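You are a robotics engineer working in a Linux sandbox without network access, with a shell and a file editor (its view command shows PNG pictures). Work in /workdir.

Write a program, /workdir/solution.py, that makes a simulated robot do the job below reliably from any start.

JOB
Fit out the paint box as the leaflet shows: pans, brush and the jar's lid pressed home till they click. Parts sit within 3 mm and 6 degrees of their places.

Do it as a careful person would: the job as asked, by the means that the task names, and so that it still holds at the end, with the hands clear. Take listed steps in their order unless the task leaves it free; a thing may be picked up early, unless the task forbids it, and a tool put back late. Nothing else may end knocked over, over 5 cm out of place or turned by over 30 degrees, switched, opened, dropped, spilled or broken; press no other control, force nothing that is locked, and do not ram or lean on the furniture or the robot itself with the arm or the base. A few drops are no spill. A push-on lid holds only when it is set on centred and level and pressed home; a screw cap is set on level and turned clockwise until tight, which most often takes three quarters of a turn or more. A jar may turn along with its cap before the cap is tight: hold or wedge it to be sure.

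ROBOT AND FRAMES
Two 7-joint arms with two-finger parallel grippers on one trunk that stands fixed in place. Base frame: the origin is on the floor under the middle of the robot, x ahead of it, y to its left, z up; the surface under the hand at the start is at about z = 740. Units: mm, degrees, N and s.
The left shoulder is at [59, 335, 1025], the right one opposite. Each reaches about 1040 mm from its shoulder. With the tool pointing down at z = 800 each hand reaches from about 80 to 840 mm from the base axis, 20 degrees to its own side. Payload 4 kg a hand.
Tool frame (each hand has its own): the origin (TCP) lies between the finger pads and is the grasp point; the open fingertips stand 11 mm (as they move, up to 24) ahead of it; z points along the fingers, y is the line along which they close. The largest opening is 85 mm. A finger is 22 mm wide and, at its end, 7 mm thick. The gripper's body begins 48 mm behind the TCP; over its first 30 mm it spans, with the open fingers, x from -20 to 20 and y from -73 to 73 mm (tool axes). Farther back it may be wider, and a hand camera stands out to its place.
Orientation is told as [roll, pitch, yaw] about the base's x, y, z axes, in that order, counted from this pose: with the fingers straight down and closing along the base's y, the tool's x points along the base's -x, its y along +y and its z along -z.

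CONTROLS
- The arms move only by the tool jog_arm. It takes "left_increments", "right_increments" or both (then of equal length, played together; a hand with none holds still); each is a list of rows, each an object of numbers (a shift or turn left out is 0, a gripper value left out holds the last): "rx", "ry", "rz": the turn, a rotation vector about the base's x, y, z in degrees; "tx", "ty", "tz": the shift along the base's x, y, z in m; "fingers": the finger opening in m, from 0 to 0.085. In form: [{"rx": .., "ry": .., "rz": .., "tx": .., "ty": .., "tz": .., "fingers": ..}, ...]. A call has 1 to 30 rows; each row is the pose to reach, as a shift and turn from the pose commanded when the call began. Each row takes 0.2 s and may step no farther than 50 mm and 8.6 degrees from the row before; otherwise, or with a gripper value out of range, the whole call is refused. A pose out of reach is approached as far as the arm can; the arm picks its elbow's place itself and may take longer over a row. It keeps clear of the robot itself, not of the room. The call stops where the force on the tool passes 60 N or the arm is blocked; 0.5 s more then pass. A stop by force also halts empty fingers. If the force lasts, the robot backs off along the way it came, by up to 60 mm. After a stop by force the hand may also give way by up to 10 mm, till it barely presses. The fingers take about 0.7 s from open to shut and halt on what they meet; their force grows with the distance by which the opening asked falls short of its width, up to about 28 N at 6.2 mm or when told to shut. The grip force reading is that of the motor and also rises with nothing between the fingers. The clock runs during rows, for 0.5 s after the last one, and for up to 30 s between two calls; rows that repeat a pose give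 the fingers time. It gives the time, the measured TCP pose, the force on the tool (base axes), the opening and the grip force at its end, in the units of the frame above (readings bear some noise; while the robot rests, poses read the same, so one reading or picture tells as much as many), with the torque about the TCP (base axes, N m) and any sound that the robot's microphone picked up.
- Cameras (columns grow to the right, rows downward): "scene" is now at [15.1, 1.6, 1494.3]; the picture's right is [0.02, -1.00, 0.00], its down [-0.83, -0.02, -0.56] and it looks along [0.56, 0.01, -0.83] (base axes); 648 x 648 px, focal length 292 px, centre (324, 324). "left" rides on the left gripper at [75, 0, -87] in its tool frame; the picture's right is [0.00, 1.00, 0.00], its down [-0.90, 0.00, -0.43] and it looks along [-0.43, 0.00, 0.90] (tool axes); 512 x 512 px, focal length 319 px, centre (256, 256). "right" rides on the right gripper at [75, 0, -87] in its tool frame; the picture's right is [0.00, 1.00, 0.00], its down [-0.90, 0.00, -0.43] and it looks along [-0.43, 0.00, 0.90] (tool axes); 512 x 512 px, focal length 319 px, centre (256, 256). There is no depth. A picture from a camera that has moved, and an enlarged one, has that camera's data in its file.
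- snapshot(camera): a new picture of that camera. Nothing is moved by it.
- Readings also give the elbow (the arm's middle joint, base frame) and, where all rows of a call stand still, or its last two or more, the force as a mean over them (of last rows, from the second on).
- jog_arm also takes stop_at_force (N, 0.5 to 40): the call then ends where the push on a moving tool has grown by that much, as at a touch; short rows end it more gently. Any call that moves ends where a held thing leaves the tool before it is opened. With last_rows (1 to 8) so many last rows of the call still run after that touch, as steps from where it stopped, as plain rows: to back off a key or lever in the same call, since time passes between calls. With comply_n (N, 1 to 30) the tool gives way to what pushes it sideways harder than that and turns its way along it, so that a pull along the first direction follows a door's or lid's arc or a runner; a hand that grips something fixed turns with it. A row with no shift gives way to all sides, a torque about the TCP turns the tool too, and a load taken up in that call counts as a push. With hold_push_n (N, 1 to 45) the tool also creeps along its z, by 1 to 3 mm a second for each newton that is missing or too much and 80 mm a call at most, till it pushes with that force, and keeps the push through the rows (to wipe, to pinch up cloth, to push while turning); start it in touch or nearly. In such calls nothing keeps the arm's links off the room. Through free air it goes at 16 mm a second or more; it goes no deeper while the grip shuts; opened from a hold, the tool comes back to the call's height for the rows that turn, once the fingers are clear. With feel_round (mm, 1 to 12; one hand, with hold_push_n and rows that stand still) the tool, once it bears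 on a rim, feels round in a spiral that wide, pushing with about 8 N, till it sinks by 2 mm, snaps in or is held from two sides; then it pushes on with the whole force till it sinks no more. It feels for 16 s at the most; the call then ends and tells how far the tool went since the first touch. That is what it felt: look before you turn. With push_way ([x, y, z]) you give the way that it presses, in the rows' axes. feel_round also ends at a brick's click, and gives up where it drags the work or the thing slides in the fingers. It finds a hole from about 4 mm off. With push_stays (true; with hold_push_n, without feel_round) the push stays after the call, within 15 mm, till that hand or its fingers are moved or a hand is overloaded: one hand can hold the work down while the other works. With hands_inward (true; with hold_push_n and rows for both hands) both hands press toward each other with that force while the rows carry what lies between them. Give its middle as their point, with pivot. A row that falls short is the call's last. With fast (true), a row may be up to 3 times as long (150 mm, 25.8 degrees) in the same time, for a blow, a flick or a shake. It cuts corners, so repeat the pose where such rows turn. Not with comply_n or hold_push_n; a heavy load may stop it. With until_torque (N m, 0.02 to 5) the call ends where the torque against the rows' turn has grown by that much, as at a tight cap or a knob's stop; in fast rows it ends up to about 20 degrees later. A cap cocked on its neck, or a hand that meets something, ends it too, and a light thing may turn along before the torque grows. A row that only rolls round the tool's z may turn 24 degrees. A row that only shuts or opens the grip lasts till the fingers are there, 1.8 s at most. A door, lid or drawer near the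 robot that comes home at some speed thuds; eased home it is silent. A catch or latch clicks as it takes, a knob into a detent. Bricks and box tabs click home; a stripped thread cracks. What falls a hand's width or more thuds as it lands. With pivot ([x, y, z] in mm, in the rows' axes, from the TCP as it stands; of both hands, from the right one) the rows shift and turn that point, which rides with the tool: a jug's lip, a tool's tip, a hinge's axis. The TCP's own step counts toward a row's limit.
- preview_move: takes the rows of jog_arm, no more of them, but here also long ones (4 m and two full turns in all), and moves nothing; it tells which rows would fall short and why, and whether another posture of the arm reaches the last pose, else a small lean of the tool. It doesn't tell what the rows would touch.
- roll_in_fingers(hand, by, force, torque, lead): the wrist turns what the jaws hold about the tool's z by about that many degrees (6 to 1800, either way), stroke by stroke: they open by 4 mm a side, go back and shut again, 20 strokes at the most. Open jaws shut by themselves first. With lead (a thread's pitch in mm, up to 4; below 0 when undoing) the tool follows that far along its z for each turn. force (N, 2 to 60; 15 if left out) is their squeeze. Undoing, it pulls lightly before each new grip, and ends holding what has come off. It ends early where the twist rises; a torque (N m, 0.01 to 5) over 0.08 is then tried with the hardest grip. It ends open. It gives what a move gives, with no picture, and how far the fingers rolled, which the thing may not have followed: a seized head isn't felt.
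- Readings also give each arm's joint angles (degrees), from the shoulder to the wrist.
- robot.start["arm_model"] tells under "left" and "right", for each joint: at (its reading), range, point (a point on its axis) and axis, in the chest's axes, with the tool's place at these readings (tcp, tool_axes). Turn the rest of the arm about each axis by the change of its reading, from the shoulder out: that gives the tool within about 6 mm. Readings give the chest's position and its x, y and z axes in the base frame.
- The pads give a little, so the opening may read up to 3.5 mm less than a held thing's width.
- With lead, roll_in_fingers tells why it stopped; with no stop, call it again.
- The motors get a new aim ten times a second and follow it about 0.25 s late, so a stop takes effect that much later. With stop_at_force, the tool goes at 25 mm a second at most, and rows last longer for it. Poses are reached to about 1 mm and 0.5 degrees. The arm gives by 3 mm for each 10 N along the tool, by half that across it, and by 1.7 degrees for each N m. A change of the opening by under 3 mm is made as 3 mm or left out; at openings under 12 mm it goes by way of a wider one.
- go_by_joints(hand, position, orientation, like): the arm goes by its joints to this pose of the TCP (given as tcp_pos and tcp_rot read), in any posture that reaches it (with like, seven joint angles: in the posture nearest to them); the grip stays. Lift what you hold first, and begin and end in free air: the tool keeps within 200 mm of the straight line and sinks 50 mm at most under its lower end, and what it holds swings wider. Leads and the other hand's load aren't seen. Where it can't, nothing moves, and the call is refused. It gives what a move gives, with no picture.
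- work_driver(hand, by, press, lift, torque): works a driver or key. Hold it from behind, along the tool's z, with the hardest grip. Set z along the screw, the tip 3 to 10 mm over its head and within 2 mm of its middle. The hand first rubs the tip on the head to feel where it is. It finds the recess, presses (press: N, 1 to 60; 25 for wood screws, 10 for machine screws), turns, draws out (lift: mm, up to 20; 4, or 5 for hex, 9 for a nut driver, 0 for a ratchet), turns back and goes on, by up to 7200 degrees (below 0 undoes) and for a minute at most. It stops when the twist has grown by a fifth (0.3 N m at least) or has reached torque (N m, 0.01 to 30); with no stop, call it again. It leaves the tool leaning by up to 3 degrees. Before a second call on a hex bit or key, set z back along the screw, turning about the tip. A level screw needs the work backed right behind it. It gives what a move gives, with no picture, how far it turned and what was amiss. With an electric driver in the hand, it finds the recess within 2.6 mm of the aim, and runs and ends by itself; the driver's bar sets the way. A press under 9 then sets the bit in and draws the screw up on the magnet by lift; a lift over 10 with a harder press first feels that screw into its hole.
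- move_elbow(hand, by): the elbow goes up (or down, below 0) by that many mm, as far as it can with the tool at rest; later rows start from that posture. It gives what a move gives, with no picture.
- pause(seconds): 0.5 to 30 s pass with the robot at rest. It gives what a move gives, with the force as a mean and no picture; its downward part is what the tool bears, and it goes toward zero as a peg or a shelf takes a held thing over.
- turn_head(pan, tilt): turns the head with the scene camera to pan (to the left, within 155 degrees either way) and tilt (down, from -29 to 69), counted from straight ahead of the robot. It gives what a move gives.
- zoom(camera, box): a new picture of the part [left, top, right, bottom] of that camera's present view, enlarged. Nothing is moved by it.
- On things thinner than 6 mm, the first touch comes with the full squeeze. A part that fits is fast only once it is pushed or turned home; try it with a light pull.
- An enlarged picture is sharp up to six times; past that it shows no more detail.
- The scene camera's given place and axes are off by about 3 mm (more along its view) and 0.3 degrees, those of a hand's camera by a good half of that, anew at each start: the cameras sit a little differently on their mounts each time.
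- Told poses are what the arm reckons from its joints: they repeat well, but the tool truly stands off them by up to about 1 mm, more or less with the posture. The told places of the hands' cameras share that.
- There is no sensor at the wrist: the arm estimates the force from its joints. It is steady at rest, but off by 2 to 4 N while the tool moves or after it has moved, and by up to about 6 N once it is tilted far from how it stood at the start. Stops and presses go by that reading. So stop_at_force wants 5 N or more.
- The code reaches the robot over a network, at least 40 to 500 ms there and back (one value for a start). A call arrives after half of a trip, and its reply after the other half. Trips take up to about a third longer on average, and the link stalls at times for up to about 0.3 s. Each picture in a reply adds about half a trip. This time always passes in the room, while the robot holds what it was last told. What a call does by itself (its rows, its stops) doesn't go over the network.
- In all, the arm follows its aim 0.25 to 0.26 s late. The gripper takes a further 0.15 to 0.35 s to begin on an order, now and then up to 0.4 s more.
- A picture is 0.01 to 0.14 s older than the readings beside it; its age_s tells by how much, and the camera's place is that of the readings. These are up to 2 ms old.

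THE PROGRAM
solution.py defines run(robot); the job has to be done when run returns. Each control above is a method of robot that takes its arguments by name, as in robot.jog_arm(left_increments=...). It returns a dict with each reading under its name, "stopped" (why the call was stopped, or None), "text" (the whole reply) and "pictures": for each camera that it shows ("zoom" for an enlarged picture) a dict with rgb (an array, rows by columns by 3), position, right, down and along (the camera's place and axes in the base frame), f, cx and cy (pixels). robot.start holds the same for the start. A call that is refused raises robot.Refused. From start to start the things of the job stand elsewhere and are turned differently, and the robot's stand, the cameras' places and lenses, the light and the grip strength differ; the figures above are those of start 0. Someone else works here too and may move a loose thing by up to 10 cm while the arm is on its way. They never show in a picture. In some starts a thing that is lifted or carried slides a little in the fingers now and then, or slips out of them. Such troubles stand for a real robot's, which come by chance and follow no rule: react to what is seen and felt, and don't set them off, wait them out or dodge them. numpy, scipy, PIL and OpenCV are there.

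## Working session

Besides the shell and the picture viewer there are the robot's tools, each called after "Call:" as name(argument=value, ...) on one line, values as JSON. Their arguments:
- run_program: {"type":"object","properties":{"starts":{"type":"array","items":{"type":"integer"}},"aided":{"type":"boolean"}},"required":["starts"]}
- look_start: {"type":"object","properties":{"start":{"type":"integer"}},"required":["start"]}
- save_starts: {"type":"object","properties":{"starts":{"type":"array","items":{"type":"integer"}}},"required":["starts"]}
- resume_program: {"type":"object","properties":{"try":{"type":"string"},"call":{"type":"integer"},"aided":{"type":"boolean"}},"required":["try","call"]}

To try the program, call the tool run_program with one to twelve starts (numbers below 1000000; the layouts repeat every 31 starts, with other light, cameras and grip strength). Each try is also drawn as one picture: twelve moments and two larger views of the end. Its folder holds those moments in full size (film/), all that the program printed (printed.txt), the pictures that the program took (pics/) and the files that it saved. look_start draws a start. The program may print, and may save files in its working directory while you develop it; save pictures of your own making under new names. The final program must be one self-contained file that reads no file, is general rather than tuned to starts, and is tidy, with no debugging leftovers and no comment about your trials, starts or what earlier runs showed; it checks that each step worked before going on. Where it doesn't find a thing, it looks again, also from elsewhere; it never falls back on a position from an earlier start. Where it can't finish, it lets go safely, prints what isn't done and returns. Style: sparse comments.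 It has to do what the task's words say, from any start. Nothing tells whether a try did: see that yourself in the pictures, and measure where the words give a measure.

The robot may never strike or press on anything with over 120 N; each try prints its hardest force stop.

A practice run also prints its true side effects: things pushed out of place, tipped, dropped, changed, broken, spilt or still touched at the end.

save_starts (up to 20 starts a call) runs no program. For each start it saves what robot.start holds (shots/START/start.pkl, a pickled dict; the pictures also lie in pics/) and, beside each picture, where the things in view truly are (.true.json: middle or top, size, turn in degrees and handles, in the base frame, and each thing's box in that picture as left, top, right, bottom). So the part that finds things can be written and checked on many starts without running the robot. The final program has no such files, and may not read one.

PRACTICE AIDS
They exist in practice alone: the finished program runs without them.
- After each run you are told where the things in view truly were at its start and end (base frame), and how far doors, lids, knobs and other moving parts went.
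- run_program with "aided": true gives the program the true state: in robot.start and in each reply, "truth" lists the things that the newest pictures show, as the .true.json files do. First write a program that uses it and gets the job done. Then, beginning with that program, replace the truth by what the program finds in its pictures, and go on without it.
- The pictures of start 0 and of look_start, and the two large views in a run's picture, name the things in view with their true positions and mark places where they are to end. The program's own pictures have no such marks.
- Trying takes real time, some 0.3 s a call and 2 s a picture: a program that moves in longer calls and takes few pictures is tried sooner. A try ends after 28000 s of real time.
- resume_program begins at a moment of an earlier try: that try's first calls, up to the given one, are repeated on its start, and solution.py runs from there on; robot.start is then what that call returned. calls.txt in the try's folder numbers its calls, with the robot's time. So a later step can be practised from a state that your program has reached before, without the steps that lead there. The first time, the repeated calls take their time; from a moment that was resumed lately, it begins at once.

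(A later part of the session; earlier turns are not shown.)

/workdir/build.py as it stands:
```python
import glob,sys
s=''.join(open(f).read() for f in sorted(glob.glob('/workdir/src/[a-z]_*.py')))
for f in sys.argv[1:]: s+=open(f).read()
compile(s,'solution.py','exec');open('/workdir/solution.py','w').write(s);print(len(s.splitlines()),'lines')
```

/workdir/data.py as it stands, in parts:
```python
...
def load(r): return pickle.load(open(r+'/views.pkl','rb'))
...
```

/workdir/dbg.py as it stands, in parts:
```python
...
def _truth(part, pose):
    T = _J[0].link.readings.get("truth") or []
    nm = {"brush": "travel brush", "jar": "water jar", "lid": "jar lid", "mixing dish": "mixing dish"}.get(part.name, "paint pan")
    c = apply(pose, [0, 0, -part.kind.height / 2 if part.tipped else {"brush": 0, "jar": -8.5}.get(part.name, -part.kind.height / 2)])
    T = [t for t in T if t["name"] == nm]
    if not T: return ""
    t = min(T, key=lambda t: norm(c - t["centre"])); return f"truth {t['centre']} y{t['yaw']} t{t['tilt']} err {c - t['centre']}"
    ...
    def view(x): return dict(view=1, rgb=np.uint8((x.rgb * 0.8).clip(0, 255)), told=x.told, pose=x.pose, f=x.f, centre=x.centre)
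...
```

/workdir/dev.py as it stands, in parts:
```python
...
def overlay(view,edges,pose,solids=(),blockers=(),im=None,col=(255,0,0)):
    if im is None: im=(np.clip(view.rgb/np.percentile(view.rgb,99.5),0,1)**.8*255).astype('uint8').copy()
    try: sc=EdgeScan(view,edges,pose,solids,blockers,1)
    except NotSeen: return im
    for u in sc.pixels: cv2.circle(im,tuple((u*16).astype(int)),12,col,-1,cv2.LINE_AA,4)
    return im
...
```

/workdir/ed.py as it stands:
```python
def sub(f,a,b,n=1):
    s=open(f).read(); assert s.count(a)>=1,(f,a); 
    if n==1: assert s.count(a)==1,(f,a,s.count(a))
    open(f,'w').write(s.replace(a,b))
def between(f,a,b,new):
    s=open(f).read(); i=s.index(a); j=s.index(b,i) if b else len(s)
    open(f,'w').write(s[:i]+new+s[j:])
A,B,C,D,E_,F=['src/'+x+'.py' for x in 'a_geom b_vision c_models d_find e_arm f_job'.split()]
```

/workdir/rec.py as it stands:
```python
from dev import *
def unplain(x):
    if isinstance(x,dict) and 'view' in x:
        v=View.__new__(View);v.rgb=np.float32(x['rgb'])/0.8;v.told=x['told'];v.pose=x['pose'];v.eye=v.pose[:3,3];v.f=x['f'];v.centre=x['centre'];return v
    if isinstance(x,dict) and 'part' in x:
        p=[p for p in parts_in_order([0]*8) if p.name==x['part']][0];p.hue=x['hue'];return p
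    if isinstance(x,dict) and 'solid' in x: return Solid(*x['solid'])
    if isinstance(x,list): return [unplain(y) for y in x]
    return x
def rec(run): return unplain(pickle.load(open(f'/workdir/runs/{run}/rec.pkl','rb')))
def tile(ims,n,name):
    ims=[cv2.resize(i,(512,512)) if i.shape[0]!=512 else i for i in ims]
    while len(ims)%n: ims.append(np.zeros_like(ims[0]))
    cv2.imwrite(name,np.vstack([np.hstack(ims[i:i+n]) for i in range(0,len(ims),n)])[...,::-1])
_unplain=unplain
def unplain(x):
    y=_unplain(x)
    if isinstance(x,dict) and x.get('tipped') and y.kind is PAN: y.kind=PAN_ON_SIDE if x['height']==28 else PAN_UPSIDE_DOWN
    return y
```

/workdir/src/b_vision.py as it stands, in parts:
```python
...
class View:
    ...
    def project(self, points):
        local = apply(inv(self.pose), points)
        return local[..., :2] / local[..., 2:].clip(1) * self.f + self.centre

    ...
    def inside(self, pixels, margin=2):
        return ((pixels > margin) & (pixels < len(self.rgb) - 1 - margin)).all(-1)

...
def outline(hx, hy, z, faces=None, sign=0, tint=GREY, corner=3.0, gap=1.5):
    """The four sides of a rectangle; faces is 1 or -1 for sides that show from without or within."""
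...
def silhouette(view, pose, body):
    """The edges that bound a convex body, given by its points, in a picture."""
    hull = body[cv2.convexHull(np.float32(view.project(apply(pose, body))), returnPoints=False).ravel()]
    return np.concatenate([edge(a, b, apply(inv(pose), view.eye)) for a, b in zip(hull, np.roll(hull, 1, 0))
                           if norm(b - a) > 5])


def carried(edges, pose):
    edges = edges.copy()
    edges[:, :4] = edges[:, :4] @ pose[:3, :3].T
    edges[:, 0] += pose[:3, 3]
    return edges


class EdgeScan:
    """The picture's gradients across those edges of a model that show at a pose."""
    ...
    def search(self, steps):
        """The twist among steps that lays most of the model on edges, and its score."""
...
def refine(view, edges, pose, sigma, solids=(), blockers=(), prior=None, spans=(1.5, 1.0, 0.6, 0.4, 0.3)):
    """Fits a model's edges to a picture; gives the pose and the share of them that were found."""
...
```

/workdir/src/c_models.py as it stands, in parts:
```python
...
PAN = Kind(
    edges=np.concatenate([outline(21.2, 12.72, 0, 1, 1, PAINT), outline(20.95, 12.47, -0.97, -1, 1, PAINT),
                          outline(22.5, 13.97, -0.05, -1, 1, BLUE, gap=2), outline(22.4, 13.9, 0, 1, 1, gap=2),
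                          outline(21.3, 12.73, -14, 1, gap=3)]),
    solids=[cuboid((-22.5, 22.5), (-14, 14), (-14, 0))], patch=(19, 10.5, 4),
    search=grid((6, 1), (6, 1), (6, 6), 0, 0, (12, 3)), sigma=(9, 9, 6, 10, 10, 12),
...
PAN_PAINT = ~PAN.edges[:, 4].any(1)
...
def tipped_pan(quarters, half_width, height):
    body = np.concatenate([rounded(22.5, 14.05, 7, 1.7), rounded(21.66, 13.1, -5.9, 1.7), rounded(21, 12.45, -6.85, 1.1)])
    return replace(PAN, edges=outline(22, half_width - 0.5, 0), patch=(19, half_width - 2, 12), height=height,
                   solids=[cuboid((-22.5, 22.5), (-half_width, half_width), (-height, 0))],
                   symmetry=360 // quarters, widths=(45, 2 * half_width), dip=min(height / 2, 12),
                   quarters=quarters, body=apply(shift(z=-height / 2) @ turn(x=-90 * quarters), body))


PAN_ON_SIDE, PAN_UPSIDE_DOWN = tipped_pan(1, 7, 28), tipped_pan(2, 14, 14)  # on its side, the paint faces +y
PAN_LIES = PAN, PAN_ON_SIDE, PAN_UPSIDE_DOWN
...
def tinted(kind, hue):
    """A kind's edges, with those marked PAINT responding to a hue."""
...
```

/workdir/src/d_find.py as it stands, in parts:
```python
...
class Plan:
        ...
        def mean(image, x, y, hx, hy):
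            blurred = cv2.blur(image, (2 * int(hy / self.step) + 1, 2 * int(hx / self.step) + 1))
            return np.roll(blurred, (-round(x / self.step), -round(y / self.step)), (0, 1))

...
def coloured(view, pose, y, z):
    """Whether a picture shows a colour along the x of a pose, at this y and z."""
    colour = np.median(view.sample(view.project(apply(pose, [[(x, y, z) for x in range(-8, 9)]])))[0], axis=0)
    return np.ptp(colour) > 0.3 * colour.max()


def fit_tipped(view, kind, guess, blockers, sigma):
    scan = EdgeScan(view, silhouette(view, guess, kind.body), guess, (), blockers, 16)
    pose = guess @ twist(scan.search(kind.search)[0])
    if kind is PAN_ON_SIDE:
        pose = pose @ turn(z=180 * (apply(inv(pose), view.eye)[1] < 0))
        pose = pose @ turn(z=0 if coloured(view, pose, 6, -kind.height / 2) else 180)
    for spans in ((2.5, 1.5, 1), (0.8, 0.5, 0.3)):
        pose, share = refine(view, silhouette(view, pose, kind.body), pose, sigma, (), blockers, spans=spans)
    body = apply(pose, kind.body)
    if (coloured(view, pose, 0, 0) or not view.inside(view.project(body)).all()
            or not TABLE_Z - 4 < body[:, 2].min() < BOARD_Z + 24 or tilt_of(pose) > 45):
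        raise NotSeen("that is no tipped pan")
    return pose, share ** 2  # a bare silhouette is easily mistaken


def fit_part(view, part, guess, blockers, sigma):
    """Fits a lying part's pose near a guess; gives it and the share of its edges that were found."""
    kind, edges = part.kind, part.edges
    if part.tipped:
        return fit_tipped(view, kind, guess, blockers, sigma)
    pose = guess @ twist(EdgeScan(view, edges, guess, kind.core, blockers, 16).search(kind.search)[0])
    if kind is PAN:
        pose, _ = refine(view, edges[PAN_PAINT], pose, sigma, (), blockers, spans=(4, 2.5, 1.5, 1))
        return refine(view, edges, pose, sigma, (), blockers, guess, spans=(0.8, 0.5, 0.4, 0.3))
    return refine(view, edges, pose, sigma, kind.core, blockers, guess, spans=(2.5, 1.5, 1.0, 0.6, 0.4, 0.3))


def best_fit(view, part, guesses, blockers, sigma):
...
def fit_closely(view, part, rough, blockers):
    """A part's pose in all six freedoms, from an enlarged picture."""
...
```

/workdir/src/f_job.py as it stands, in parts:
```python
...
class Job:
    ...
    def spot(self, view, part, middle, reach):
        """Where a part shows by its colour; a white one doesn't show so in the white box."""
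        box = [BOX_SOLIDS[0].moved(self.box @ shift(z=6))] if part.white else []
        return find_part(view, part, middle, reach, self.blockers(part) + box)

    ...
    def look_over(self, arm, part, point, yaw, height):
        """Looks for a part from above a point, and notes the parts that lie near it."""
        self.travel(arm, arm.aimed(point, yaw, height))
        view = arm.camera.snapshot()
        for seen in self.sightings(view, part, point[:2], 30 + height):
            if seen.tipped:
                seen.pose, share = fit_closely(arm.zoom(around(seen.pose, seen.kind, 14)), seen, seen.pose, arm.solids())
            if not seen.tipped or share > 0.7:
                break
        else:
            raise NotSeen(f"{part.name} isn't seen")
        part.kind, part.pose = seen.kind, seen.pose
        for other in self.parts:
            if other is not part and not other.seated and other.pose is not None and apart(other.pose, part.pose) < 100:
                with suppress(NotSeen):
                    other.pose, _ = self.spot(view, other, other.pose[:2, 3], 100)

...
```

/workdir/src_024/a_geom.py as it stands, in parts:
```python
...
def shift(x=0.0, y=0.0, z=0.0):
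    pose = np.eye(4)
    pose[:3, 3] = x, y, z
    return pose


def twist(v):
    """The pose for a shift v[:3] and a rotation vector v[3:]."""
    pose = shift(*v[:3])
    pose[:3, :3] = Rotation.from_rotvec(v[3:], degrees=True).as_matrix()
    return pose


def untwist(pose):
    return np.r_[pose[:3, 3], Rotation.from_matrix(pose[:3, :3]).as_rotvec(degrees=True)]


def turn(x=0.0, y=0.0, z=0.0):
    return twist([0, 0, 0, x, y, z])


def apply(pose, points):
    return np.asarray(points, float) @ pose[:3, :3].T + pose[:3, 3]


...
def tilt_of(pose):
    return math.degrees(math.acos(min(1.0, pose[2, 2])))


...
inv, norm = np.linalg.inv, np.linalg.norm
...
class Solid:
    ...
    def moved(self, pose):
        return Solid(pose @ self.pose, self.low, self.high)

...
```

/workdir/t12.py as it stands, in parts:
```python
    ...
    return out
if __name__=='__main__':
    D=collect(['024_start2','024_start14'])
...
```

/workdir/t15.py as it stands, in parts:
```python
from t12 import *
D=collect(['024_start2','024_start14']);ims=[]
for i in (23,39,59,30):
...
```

```bash
cd /workdir && export OMP_NUM_THREADS=1; cat > t16.py <<'E'
from rec import *
import pickle,sys,os
if not os.path.exists('/tmp/tip.pkl'):
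    S=[]
    for r in ['024_start2','024_start14','025_start2','025_start14','025_start7']:
        seen=set()
        for n,name,a,res,truth in pickle.load(open(f'/workdir/runs/{r}/rec.pkl','rb')):
            if name!='fit_closely' or n in seen or not truth or not a[1]['part'].startswith('pan') or a[0]['f']<400: continue
            seen.add(n);v=unplain(a[0])
            T=[t for t in truth if t['name']=='paint pan' and t['tilt']>60 and abs(t['centre'][2]-768)>.5 and v.inside(v.project(np.array(t['centre'],float)),150)]
            if T or a[1]['tipped']: S.append((r,n,a,T))
    pickle.dump(S,open('/tmp/tip.pkl','wb'))
S=pickle.load(open('/tmp/tip.pkl','rb'))
def run(verbose=False):
    R=np.random.default_rng(0);G=[];W=[];N=[]
    for i,(r,n,a,T) in enumerate(S):
        v,p,rough,b=unplain(a)
        if T:
            t=T[0];c=np.array(t['centre'],float);k=PAN_ON_SIDE if t['tilt']<135 else PAN_UPSIDE_DOWN
            ray=(v.eye-c)/norm(v.eye-c)
            g=shift(*(c+R.uniform(-2,2,3)+ray*R.uniform(-7,5)))@turn(z=t['yaw']+90+R.uniform(-3,3))
            for kk in PAN_LIES[1:]:
                pose,q=fit_closely(v,replace(p,kind=kk),g@shift(z=kk.height/2),b)
                e=99 if pose is None else norm(apply(pose,(0,0,-kk.height/2))-c)
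                (G if kk is k else W).append((round(float(q),2),round(float(e),1),i))
        else:
            N.append((round(float(fit_closely(v,p,rough,b)[1]),2),i))
    print(len(G),'low',sorted(G)[:16]);print('off',[g for g in G if g[1]>2.5]);print('wrong',sorted(W)[::-1][:10]);print('neg',sorted(N)[::-1][:10],len(N))
if __name__=='__main__': run()
E
python3 - <<'E'
from ed import *
between(D,"def fit_tipped","    body = apply(pose, kind.body)",'''def fit_tipped(view, part, guess, blockers, sigma):
    kind, paint = part.kind, np.empty((0, 5, 3))
    edges = np.concatenate([kind.edges, silhouette(view, guess, kind.body)])
    pose = guess @ twist(EdgeScan(view, edges, guess, (), blockers, 16).search(kind.search)[0])
    if kind is PAN_ON_SIDE:
        pose = pose @ turn(z=180 * (apply(inv(pose), view.eye)[1] < 0))
        if coloured(view, pose, 6, -14):
            paint = carried(tinted(PAN, part.hue)[PAN_PAINT], shift(0, 7, -14) @ turn(x=-90))
        else:
            pose = pose @ turn(z=180)
    for face, spans in ((kind.edges, (2.5, 1.5, 1)), (kind.edges[:0], (0.8, 0.5, 0.3))):
        edges = np.concatenate([face, paint, silhouette(view, pose, kind.body)])
        pose, share = refine(view, edges, pose, sigma, (), blockers, spans=spans)
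''')
sub(D,"return fit_tipped(view, kind,","return fit_tipped(view, part,")
sub(C,"edges=outline(22, half_width - 0.5, 0),","edges=outline(21.9, half_width - 0.4, -0.2, sign=1),")
sub(F,"BOX_SOLIDS[0].moved(self.box @ shift(z=6))","BOX_SOLIDS[0].moved(self.box @ shift(z=part.kind.height - 3))")
E
time python3 t16.py
```

```text
Still running in the background as job /tmp/bash_jobs.1000/39c3e9a0cc81 (pid 6920).
```

```bash
cat /tmp/bash_jobs.1000/39c3e9a0cc81/std{out,err}
```

```text
131 low [(0.11, 14.6, 133), (0.17, 14.6, 132), (0.46, 3.9, 76), (0.48, 4.2, 86), (0.52, 2.8, 154), (0.52, 3.9, 130), (0.54, 3.0, 57), (0.54, 3.6, 119), (0.55, 3.0, 155), (0.55, 3.2, 143), (0.55, 3.4, 116), (0.6, 2.7, 75), (0.65, 1.8, 52), (0.77, 1.4, 85), (0.79, 1.0, 157), (0.8, 0.6, 47)]
off [(0.54, 3.0, 57), (0.6, 2.7, 75), (0.46, 3.9, 76), (0.48, 4.2, 86), (0.55, 3.4, 116), (0.54, 3.6, 119), (0.52, 3.9, 130), (0.17, 14.6, 132), (0.11, 14.6, 133), (0.55, 3.2, 143), (1.0, 2.7, 148), (0.52, 2.8, 154), (0.55, 3.0, 155)]
wrong [(0.92, 11.0, 148), (0.75, 3.8, 72), (0.69, 11.9, 137), (0.69, 1.8, 124), (0.68, 3.5, 110), (0.67, 3.6, 111), (0.66, 1.2, 27), (0.63, 20.3, 20), (0.63, 10.5, 7), (0.61, 11.3, 104)]
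neg [(0.66, 67), (0.53, 131), (0.53, 68), (0.5, 66), (0.27, 45), (0.24, 15), (0.21, 18), (0.18, 149), (0.16, 93), (0.14, 17)] 27

real	12m17.909s
user	12m15.353s
sys	0m3.836s
```

```bash
cd /workdir && export OMP_NUM_THREADS=1; cat > t17.py <<'E'
from t16 import *
ims=[]
for i in map(int,sys.argv[1:]):
    r,n,a,T=S[i];v,p,rough,b=unplain(a);t=T[0];c=np.array(t['centre'],float);k=PAN_ON_SIDE if t['tilt']<135 else PAN_UPSIDE_DOWN
    g=shift(*c)@turn(z=t['yaw']+90)@shift(z=k.height/2)
    pose,q=best_fit(v,replace(p,kind=k),[g],b,k.sigma)
    print(i,r,n,p.hue,t,q,None if pose is None else apply(pose,(0,0,-k.height/2))-c)
    if pose is None: pose=g
    im=overlay(v,silhouette(v,pose,k.body),pose)
    if k is PAN_ON_SIDE: overlay(v,carried(tinted(PAN,p.hue)[PAN_PAINT], shift(0, 7, -14) @ turn(x=-90)),pose,im=im,col=(0,255,0))
    ims.append(im)
tile(ims,4,'v/a.png')
E
python3 t17.py 133 76 86 154 130 57 119 148
```

```text
133 025_start7 124 19.897811889648438 {'name': 'paint pan', 'centre': [669.0, 3.0, 770.0], 'size': [28.0, 45.0, 14.0], 'yaw': -90.0, 'tilt': 88, 'foot_top_z': [750.0, 790.0]} 0.05436550204272497 [-4.89 -5.95 -1.83]
76 025_start2 467 116.0514907836914 {'name': 'paint pan', 'centre': [479.0, 325.0, 760.0], 'size': [28.0, 45.0, 14.0], 'yaw': 104.0, 'tilt': 90, 'foot_top_z': [746.0, 774.0]} 0.4380657817573945 [ 2.36 10.82 -4.84]
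86 025_start14 119 21.675273895263672 {'name': 'paint pan', 'centre': [514.0, 0.0, 760.0], 'size': [28.0, 45.0, 14.0], 'yaw': -45.0, 'tilt': 90, 'foot_top_z': [746.0, 774.0]} 0.46704598600885433 [ 2.53 -3.27 -0.65]
154 025_start7 444 184.51597595214844 {'name': 'paint pan', 'centre': [564.0, 0.0, 760.0], 'size': [28.0, 45.0, 14.0], 'yaw': 135.0, 'tilt': 90, 'foot_top_z': [746.0, 774.0]} 0.5091420566923416 [ 3.57 -2.04 -0.27]
130 025_start7 109 19.897811889648438 {'name': 'paint pan', 'centre': [564.0, 1.0, 760.0], 'size': [28.0, 45.0, 14.0], 'yaw': 135.0, 'tilt': 90, 'foot_top_z': [746.0, 774.0]} 0.515905902230457 [ 3.58 -1.53 -0.29]
57 025_start2 274 261.010986328125 {'name': 'paint pan', 'centre': [514.0, -1.0, 760.0], 'size': [28.0, 45.0, 14.0], 'yaw': -45.0, 'tilt': 90, 'foot_top_z': [746.0, 774.0]} 0.4761276714581126 [ 4.39 -2.28 -0.58]
119 025_start14 624 113.77029418945312 {'name': 'paint pan', 'centre': [514.0, -1.0, 760.0], 'size': [28.0, 45.0, 14.0], 'yaw': 135.0, 'tilt': 90, 'foot_top_z': [746.0, 774.0]} 0.5079808387296298 [ 3.45 -3.85 -0.77]
148 025_start7 372 226.20130920410156 {'name': 'paint pan', 'centre': [672.0, 338.0, 753.0], 'size': [28.0, 45.0, 14.0], 'yaw': 150.0, 'tilt': 180, 'foot_top_z': [746.0, 760.0]} 0.9997506459194159 [-1.29 -2.73  6.13]
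```

View /workdir/v/a.png

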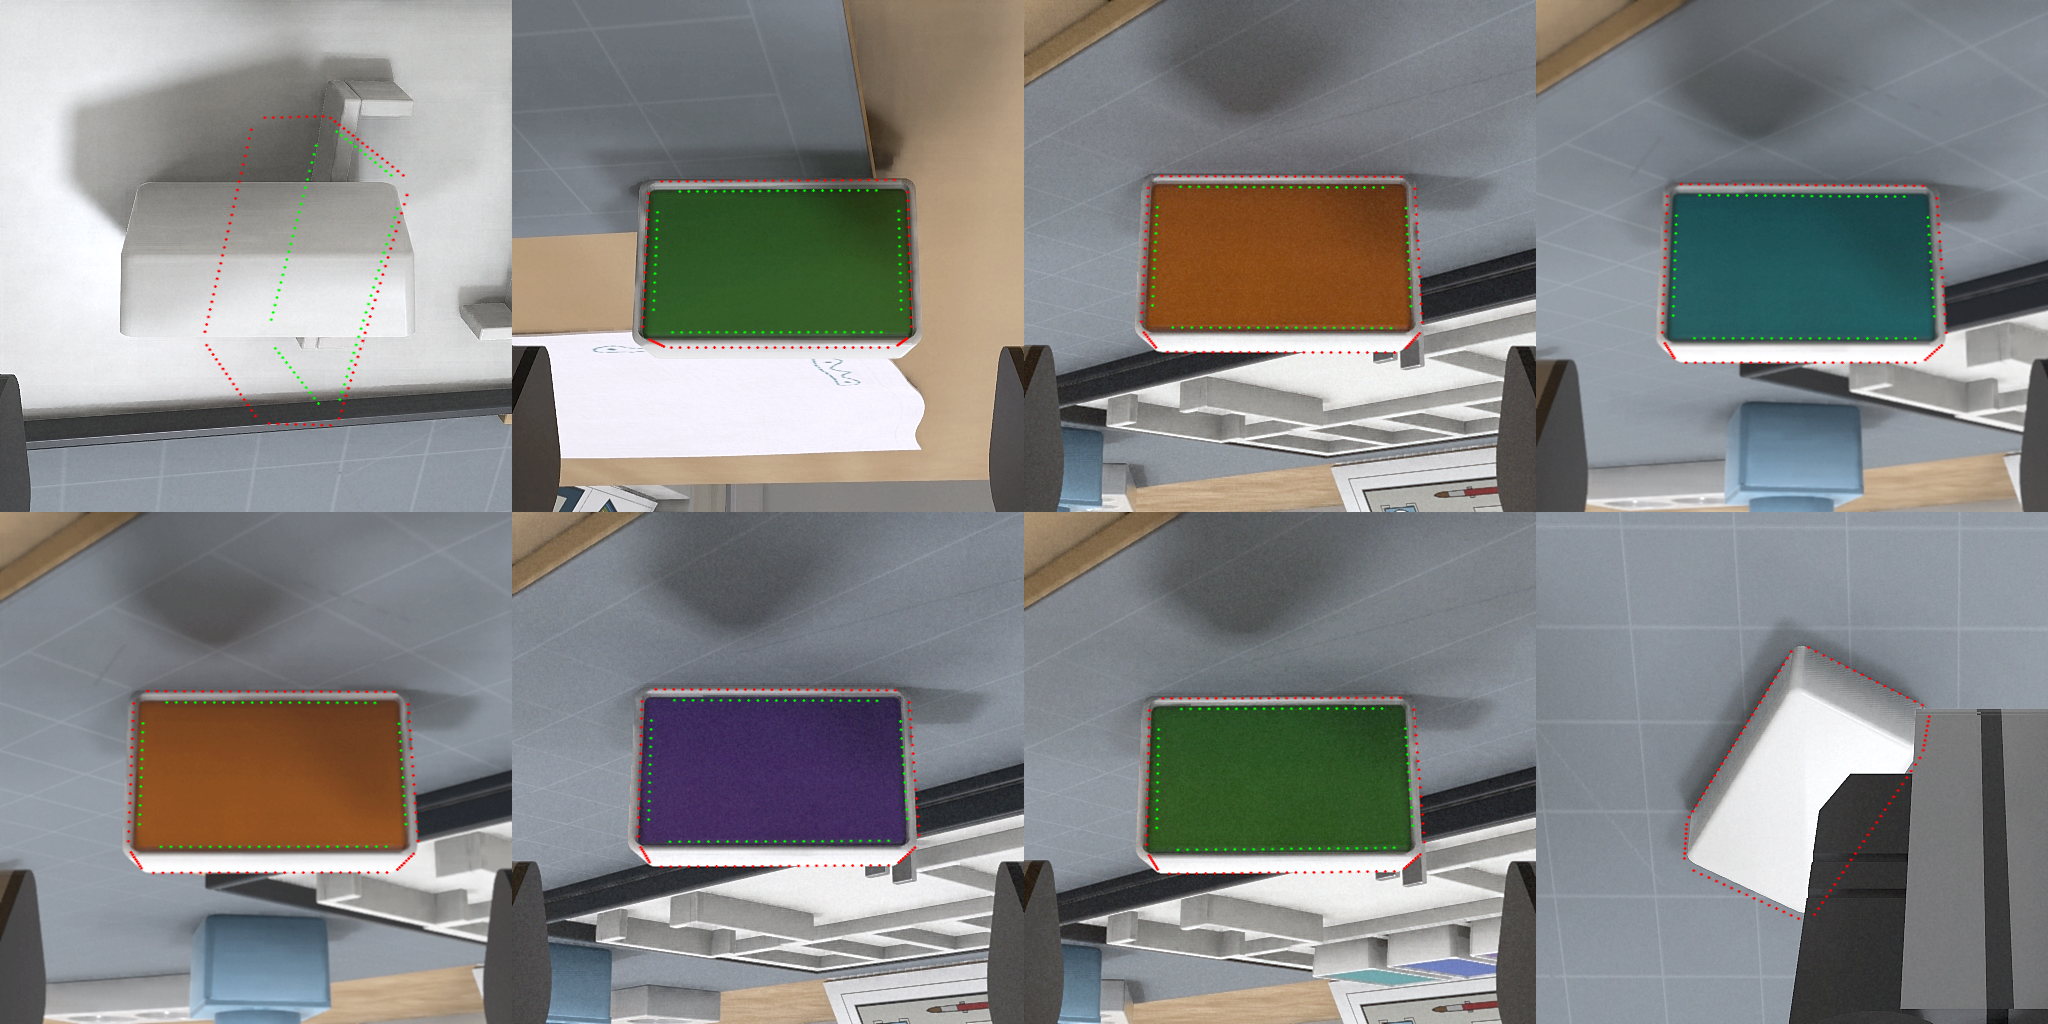

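```bash
cd /workdir && export OMP_NUM_THREADS=1; python3 - <<'E'
from ed import *
between(D,"def fit_tipped","    body = apply(pose, kind.body)",'''def fit_tipped(view, part, pose, blockers, sigma):
    kind, paint = part.kind, np.empty((0, 5, 3))
    if kind is PAN_ON_SIDE:
        pose = pose @ turn(z=180 * (apply(inv(pose), view.eye)[1] < 0))
        if coloured(view, pose, 6, -14):
            paint = carried(tinted(PAN, part.hue)[PAN_PAINT], shift(0, 7, -14) @ turn(x=-90))
        else:
            pose = pose @ turn(z=180)
    edges = np.concatenate([kind.edges, paint if len(paint) else silhouette(view, pose, kind.body)])
    pose = pose @ twist(EdgeScan(view, edges, pose, (), blockers, 16).search(kind.search)[0])
    pose, _ = refine(view, edges, pose, sigma, (), blockers, spans=(2.5, 1.5, 1))
    edges = np.concatenate([paint, silhouette(view, pose, kind.body)])
    pose, share = refine(view, edges, pose, sigma, (), blockers, spans=(0.8, 0.5, 0.3))
''')
sub('t16.py',"            for kk in PAN_LIES[1:]:\n","            if i in (132,133): g=g@turn(z=90)\n            for kk in PAN_LIES[1:]:\n                if (kk is k)!=(sys.argv[1]=='good') or (kk is not k and i%3): continue\n")
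sub('t16.py',"        else:\n            N.","        elif sys.argv[1]!='good':\n            N.")
E
python3 t16.py good > /tmp/g.txt & timeout 560 python3 t16.py bad; wait; cat /tmp/g.txt
```

```text
0 low []
off []
wrong [(0.75, 3.7, 72), (0.67, 3.7, 111), (0.64, 13.3, 27), (0.62, 12.8, 138), (0.6, 15.8, 96), (0.59, 2.7, 21), (0.57, 0.9, 147), (0.56, 6.7, 75), (0.55, 5.6, 69), (0.55, 3.2, 129)]
neg [(0.66, 67), (0.54, 68), (0.53, 131), (0.51, 66), (0.27, 45), (0.24, 15), (0.21, 18), (0.18, 149), (0.15, 93), (0.14, 17)] 27
131 low [(0.51, 4.2, 130), (0.52, 2.8, 154), (0.53, 2.7, 116), (0.55, 2.5, 57), (0.55, 3.1, 143), (0.57, 1.0, 76), (0.57, 1.2, 47), (0.58, 2.7, 75), (0.58, 3.9, 119), (0.6, 1.2, 81), (0.65, 1.8, 52), (0.67, 5.3, 155), (0.69, 1.2, 86), (0.76, 1.4, 85), (0.79, 1.0, 157), (0.81, 0.6, 135)]
off [(0.58, 2.7, 75), (0.53, 2.7, 116), (0.58, 3.9, 119), (0.51, 4.2, 130), (0.55, 3.1, 143), (1.0, 2.7, 148), (0.52, 2.8, 154), (0.67, 5.3, 155)]
wrong []
neg [] 0
```

```bash
cd /workdir && export OMP_NUM_THREADS=1; cat > t17.py <<'E'
from t16 import *
ims=[]
for i in map(int,sys.argv[1:]):
    r,n,a,T=S[i];v,p,rough,b=unplain(a);t=T[0];c=np.array(t['centre'],float);k=PAN_ON_SIDE
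    pose=shift(*c)@turn(z=t['yaw']+90)@shift(z=k.height/2)
    pose = pose @ turn(z=180 * (apply(inv(pose), v.eye)[1] < 0))
    paint=carried(tinted(PAN,p.hue)[PAN_PAINT], shift(0, 7, -14) @ turn(x=-90))
    for E in (paint,np.concatenate([paint,k.edges])):
        P,q=refine(v,E,pose,k.sigma,(),b,spans=(2.5,1.5,1,.5,.3));print(i,round(q,2),untwist(inv(pose)@P),end=' | ')
        if E is paint: P0=P
    print()
    im=overlay(v,silhouette(v,P0,k.body),P0);overlay(v,paint,P0,im=im,col=(0,255,0));overlay(v,k.edges,P0,im=im,col=(0,0,255))
    u=v.project(c).astype(int).clip(170,341)
    ims.append(cv2.resize(im[u[1]-130:u[1]+130,u[0]-170:u[0]+170],(1020,780),interpolation=cv2.INTER_CUBIC))
cv2.imwrite('v/a.png',np.vstack([np.hstack(ims[:2]),np.hstack(ims[2:])])[...,::-1])
E
python3 t17.py 130 154 76 47
```

```text
130 0.97 [ 1.17 -0.49  0.43 -3.67  0.02 -0.12] | 130 0.84 [ 1.9  -6.57 -1.71  0.44  0.22 -0.8 ] | 
154 1.0 [ 1.   -1.83  0.12 -2.55  0.12  0.54] | 154 0.82 [ 0.53 -6.92 -1.68  0.77 -0.12  1.25] | 
76 0.97 [ -0.51   0.72  -0.4   -3.29   0.29 -19.89] | 76 0.59 [ -0.46   0.62  -0.51  -3.75   0.79 -20.38] | 
47 0.98 [-0.01  0.43  0.43 -3.26  0.42 -0.24] | 47 0.84 [ 0.52 -5.72 -1.73  0.89  0.7  -1.59] | 
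```

View /workdir/v/a.png

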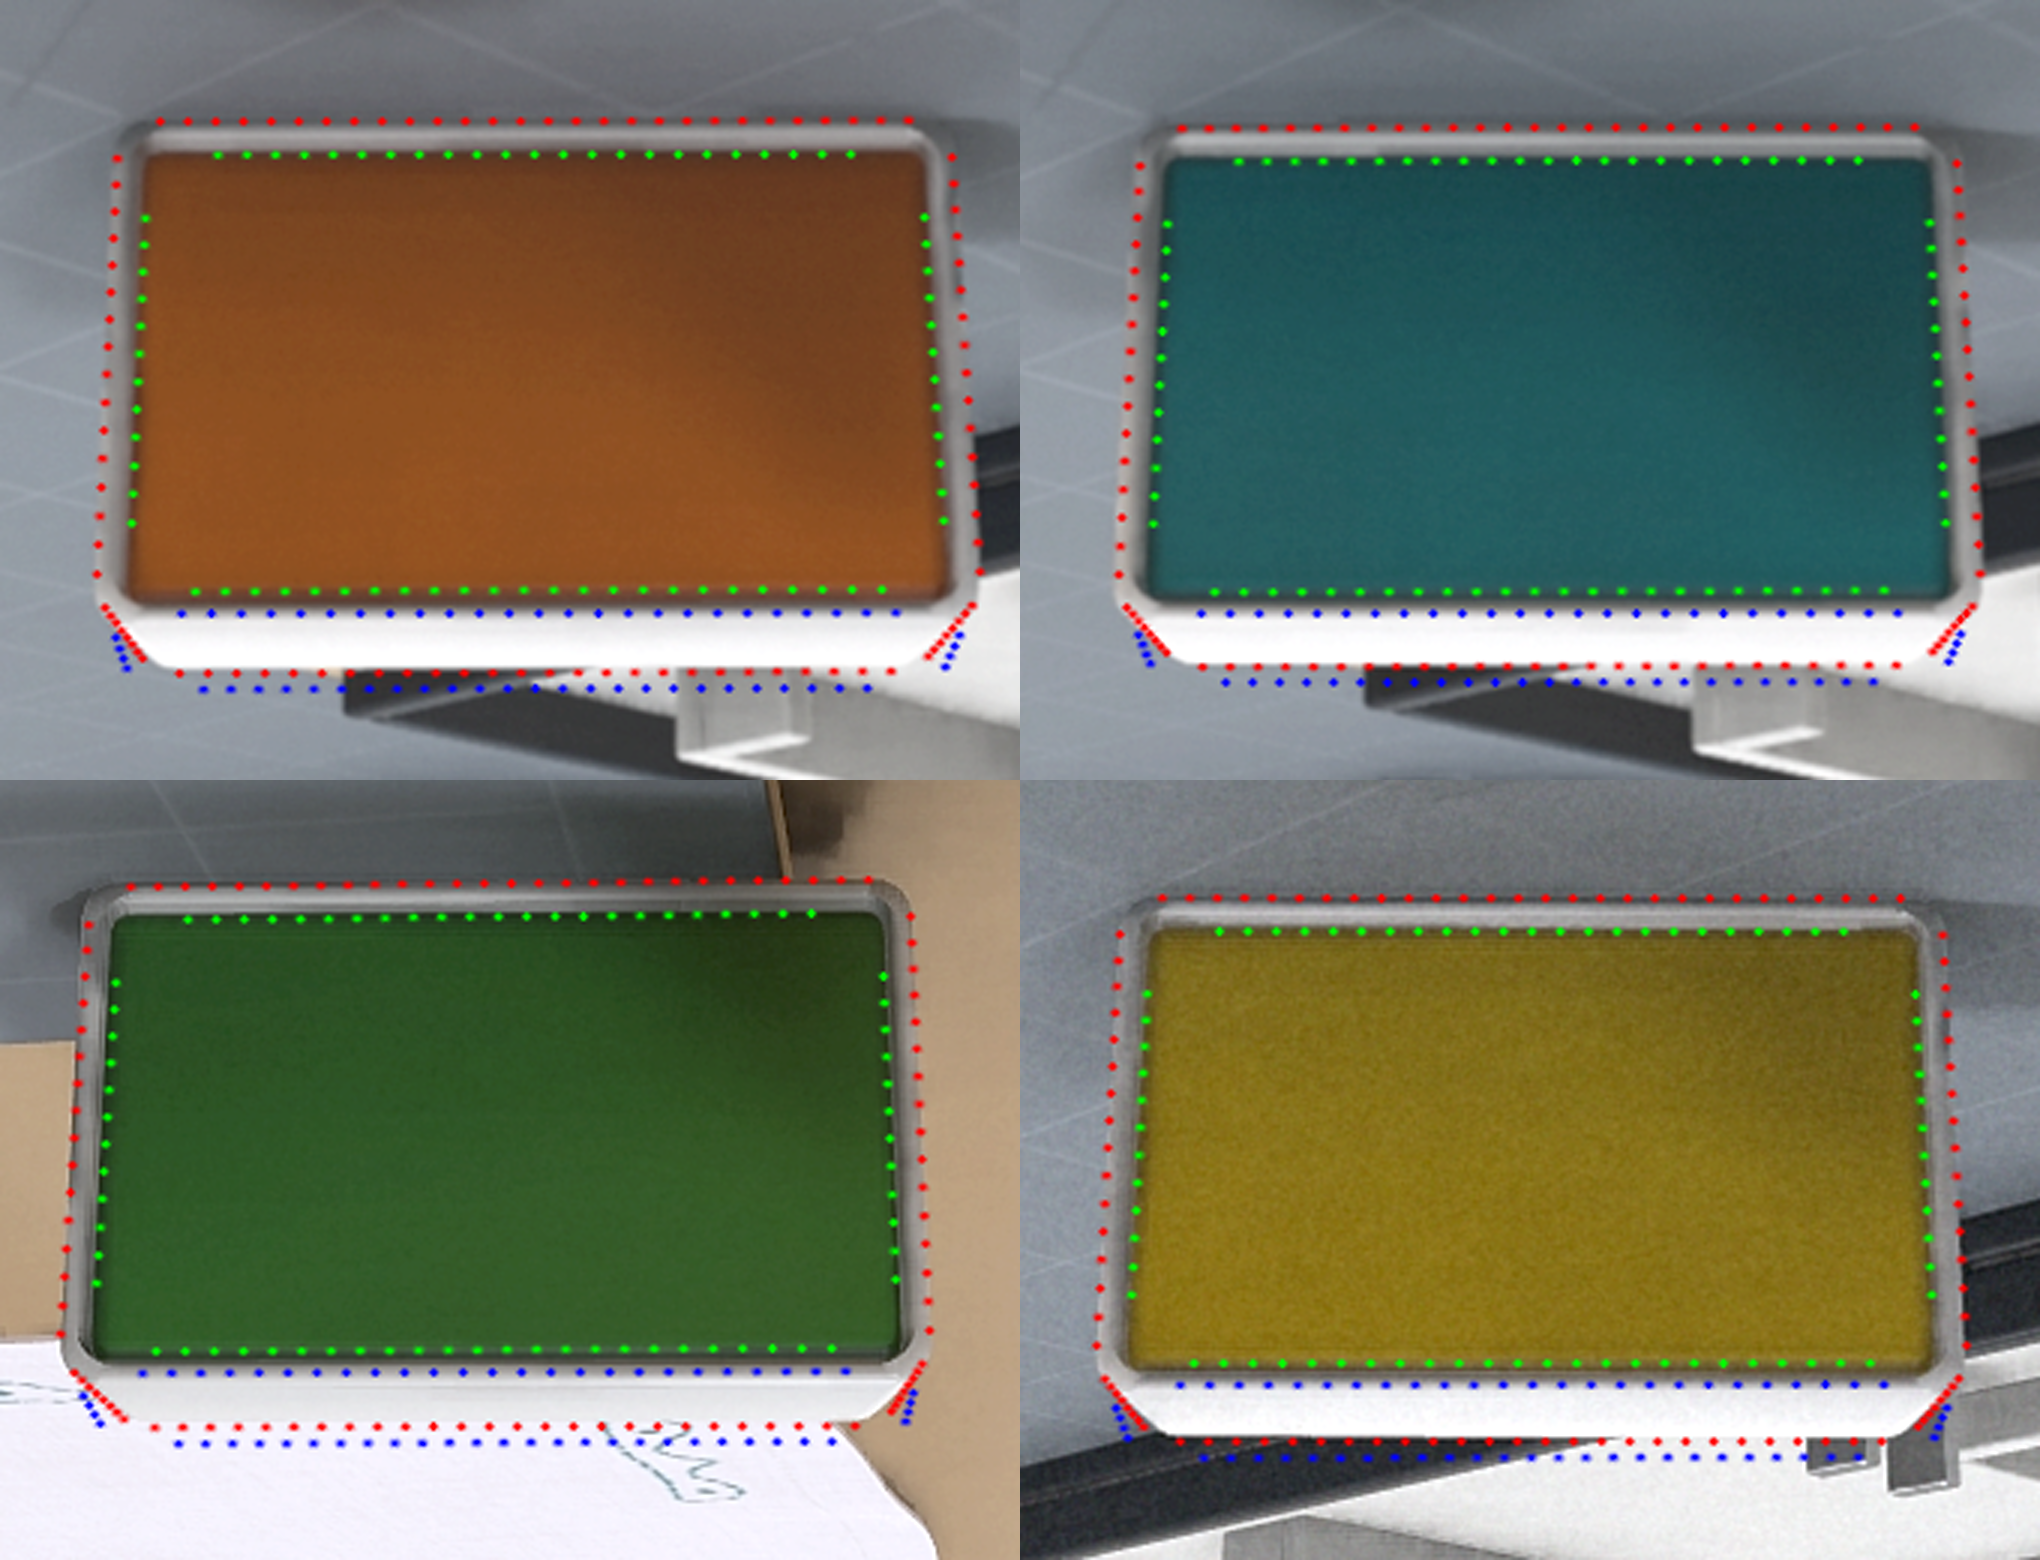

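```bash
cd /workdir && export OMP_NUM_THREADS=1; python3 - <<'E'
from ed import *
sub(D,"    edges = np.concatenate([kind.edges, paint if len(paint) else silhouette(view, pose, kind.body)])\n","    edges = paint if len(paint) else silhouette(view, pose, kind.body)\n")
sub(C,"edges=outline(21.9, half_width - 0.4, -0.2, sign=1),","edges=outline(22, half_width - 0.5, 0),")
E
python3 t16.py good > /tmp/g.txt & timeout 560 python3 t16.py bad; wait; cat /tmp/g.txt
```

```text
0 low []
off []
wrong [(0.75, 3.8, 72), (0.67, 3.8, 111), (0.65, 1.6, 147), (0.64, 13.2, 27), (0.62, 12.8, 138), (0.61, 4.5, 78), (0.57, 11.4, 117), (0.56, 2.6, 21), (0.55, 12.7, 51), (0.54, 3.1, 129)]
neg [(0.66, 67), (0.56, 66), (0.53, 68), (0.52, 131), (0.24, 15), (0.21, 45), (0.21, 17), (0.18, 18), (0.17, 93), (0.16, 149)] 27
131 low [(0.47, 2.8, 130), (0.52, 2.8, 154), (0.54, 2.3, 57), (0.54, 2.6, 116), (0.54, 2.7, 143), (0.54, 3.2, 119), (0.58, 1.1, 76), (0.6, 2.7, 75), (0.69, 0.5, 52), (0.7, 1.1, 155), (0.76, 1.3, 85), (0.78, 2.4, 111), (0.79, 0.6, 47), (0.79, 1.0, 157), (0.79, 1.1, 86), (0.81, 0.6, 135)]
off [(0.6, 2.7, 75), (0.54, 2.6, 116), (0.54, 3.2, 119), (0.47, 2.8, 130), (0.54, 2.7, 143), (1.0, 10.4, 148), (0.52, 2.8, 154)]
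wrong []
neg [] 0
```

```bash
cd /workdir && export OMP_NUM_THREADS=1; cat > t18.py <<'E'
from t16 import *
R=np.random.default_rng(1);out={}
for i,(r,n,a,T) in enumerate(S):
    if not T or T[0]['tilt']>135 or i in(132,133,76): continue
    v,p,rough,b=unplain(a);t=T[0];c=np.array(t['centre'],float);k=PAN_ON_SIDE;ray=(v.eye-c)/norm(v.eye-c)
    pose=shift(*(c+R.uniform(-2,2,3)+ray*R.uniform(-7,5)))@turn(z=t['yaw']+90+R.uniform(-3,3))@shift(z=14)
    pose = pose @ turn(z=180 * (apply(inv(pose), v.eye)[1] < 0))
    if not coloured(v,pose,6,-14): continue
    paint=carried(tinted(PAN,p.hue)[PAN_PAINT], shift(0, 7, -14) @ turn(x=-90))
    try:
        pose = pose @ twist(EdgeScan(v, paint, pose, (), b, 16).search(k.search)[0])
        pose,_=refine(v,paint,pose,k.sigma,(),b,spans=(2.5,1.5,1))
    except NotSeen: print(i,'notseen');continue
    e=apply(inv(pose),v.eye);line=f"{i} el{math.degrees(math.atan2(e[2]+14,e[1])):.0f} "
    sil=silhouette(v,pose,k.body);sg=sil.copy();sg[:,3]=k.body.mean(0)-sg[:,0]
    for nm,E,sp in (('A',paint,(.8,.5,.3)),('B',np.concatenate([paint,sil]),(.4,.3)),('C',np.concatenate([paint,sg]),(.8,.5,.3))):
        P,q=refine(v,E,pose,k.sigma,(),b,spans=sp)
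        line+=f"| {nm} q{q:.2f} e{norm(apply(P,(0,0,-14))-c):.1f} t{tilt_of(P):.0f} "
    print(line)
E
python3 t18.py
```

```text
14 el70 | A q1.00 e1.9 t1 | B q0.94 e0.6 t0 | C q0.92 e0.5 t0 
35 el69 | A q1.00 e2.1 t0 | B q0.90 e1.2 t1 | C q0.87 e1.2 t1 
43 el70 | A q0.99 e2.1 t0 | B q0.92 e1.0 t0 | C q0.94 e0.9 t0 
47 el21 | A q0.98 e0.6 t3 | B q0.90 e0.6 t2 | C q0.74 e0.8 t2 
52 el20 | A q0.98 e0.5 t3 | B q0.83 e0.5 t2 | C q0.78 e1.7 t2 
56 el69 | A q1.00 e2.2 t1 | B q0.95 e1.1 t0 | C q0.96 e1.0 t0 
57 el21 | A q0.94 e1.7 t3 | B q0.73 e2.2 t2 | C q0.67 e2.2 t3 
59 el69 | A q0.98 e2.0 t1 | B q0.92 e1.3 t0 | C q0.91 e1.2 t0 
61 el69 | A q0.94 e1.7 t1 | B q0.94 e1.2 t1 | C q0.92 e1.1 t0 
64 el69 | A q0.97 e2.3 t0 | B q0.92 e1.3 t1 | C q0.91 e1.4 t0 
75 el20 | A q0.92 e1.4 t2 | B q0.76 e2.5 t1 | C q0.70 e2.2 t1 
77 el63 | A q0.99 e3.7 t0 | B q0.94 e1.0 t0 | C q0.94 e1.0 t0 
78 el64 | A q0.99 e1.9 t0 | B q0.95 e1.0 t0 | C q0.95 e1.0 t0 
80 el68 | A q0.94 e2.4 t0 | B q0.91 e1.3 t1 | C q0.91 e1.0 t0 
81 el20 | A q0.98 e0.9 t3 | B q0.95 e1.0 t2 | C q0.76 e1.1 t2 
83 el65 | A q1.00 e1.7 t0 | B q0.98 e1.1 t0 | C q0.98 e1.1 t0 
85 el69 | A q0.98 e2.9 t1 | B q0.87 e1.4 t0 | C q0.88 e1.2 t0 
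86 el21 | A q0.99 e1.1 t3 | B q0.91 e1.1 t2 | C q0.73 e1.2 t2 
87 el76 | A q0.99 e3.9 t1 | B q0.92 e1.5 t1 | C q0.92 e1.5 t1 
89 el77 | A q0.98 e1.7 t1 | B q0.93 e0.9 t0 | C q0.93 e0.9 t0 
90 el70 | A q0.99 e2.3 t1 | B q0.93 e1.3 t0 | C q0.93 e1.3 t0 
99 el18 | A q0.98 e1.3 t0 | B q0.96 e1.4 t0 | C q0.76 e1.3 t0 
103 el70 | A q0.97 e1.9 t1 | B q0.97 e0.7 t0 | C q0.98 e0.7 t0 
104 el18 | A q0.97 e0.5 t0 | B q0.95 e0.2 t0 | C q0.79 e0.3 t0 
106 el64 | A q1.00 e1.5 t0 | B q0.94 e0.3 t0 | C q0.94 e0.3 t0 
108 el70 | A q0.97 e2.1 t1 | B q0.91 e1.2 t0 | C q0.94 e1.2 t0 
116 el21 | A q0.93 e1.3 t3 | B q0.71 e2.4 t3 | C q0.64 e2.1 t3 
117 el74 | A q0.99 e4.0 t1 | B q0.91 e0.6 t0 | C q0.91 e0.6 t0 
118 el70 | A q0.99 e1.8 t0 | B q0.91 e0.5 t0 | C q0.92 e0.4 t0 
119 el21 | A q0.88 e2.0 t3 | B q0.71 e2.2 t2 | C q0.64 e2.6 t2 
123 el70 | A q0.96 e1.8 t1 | B q0.93 e1.1 t0 | C q0.94 e0.7 t0 
130 el22 | A q0.97 e1.9 t4 | B q0.69 e2.4 t3 | C q0.62 e2.5 t3 
135 el69 | A q0.97 e2.1 t1 | B q0.90 e0.6 t0 | C q0.92 e0.6 t0 
143 el21 | A q0.99 e1.9 t3 | B q0.74 e2.7 t3 | C q0.71 e3.1 t3 
154 el21 | A q1.00 e2.6 t3 | B q0.72 e2.8 t2 | C q0.67 e2.8 t2 
155 el18 | A q0.99 e1.0 t0 | B q0.83 e1.0 t0 | C q0.66 e1.8 t0 
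157 el70 | A q0.97 e2.9 t0 | B q0.88 e1.0 t1 | C q0.87 e0.6 t0 
```

```bash
cd /workdir && export OMP_NUM_THREADS=1; python3 - <<'E'
from ed import *
sub(D,"pose, share = refine(view, edges, pose, sigma, (), blockers, spans=(0.8, 0.5, 0.3))","pose, share = refine(view, edges, pose, sigma, (), blockers, spans=(0.4, 0.4, 0.3))")
sub(D,"return pose, share ** 2  # a bare","return pose, share if len(paint) else share ** 2  # a bare")
sub(F,"if not seen.tipped or share > 0.7:","if not seen.tipped or share > 0.75:")
E
python3 t16.py good > /tmp/g.txt & timeout 560 python3 t16.py bad; wait; cat /tmp/g.txt;  python3 build.py dbg.py tip.py
```

```text
0 low []
off []
wrong [(0.75, 3.8, 72), (0.67, 3.8, 111), (0.64, 13.2, 27), (0.63, 1.6, 147), (0.61, 12.8, 138), (0.61, 4.5, 78), (0.58, 2.6, 21), (0.57, 11.3, 117), (0.55, 12.7, 51), (0.55, 5.6, 96)]
neg [(0.66, 67), (0.64, 66), (0.53, 68), (0.52, 131), (0.4, 45), (0.22, 149), (0.22, 15), (0.21, 17), (0.17, 93), (0.17, 18)] 27
131 low [(0.68, 2.6, 130), (0.71, 2.8, 119), (0.72, 2.8, 154), (0.73, 2.3, 57), (0.73, 2.5, 116), (0.74, 2.8, 143), (0.76, 1.0, 76), (0.77, 2.7, 75), (0.78, 2.4, 111), (0.83, 1.1, 155), (0.84, 0.5, 52), (0.84, 1.6, 132), (0.87, 0.5, 27), (0.87, 1.1, 69), (0.88, 1.4, 85), (0.89, 1.0, 157)]
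off [(0.77, 2.7, 75), (0.71, 2.8, 119), (0.68, 2.6, 130), (0.74, 2.8, 143), (1.0, 10.4, 148), (0.72, 2.8, 154)]
wrong []
neg [] 0
1633 lines
```

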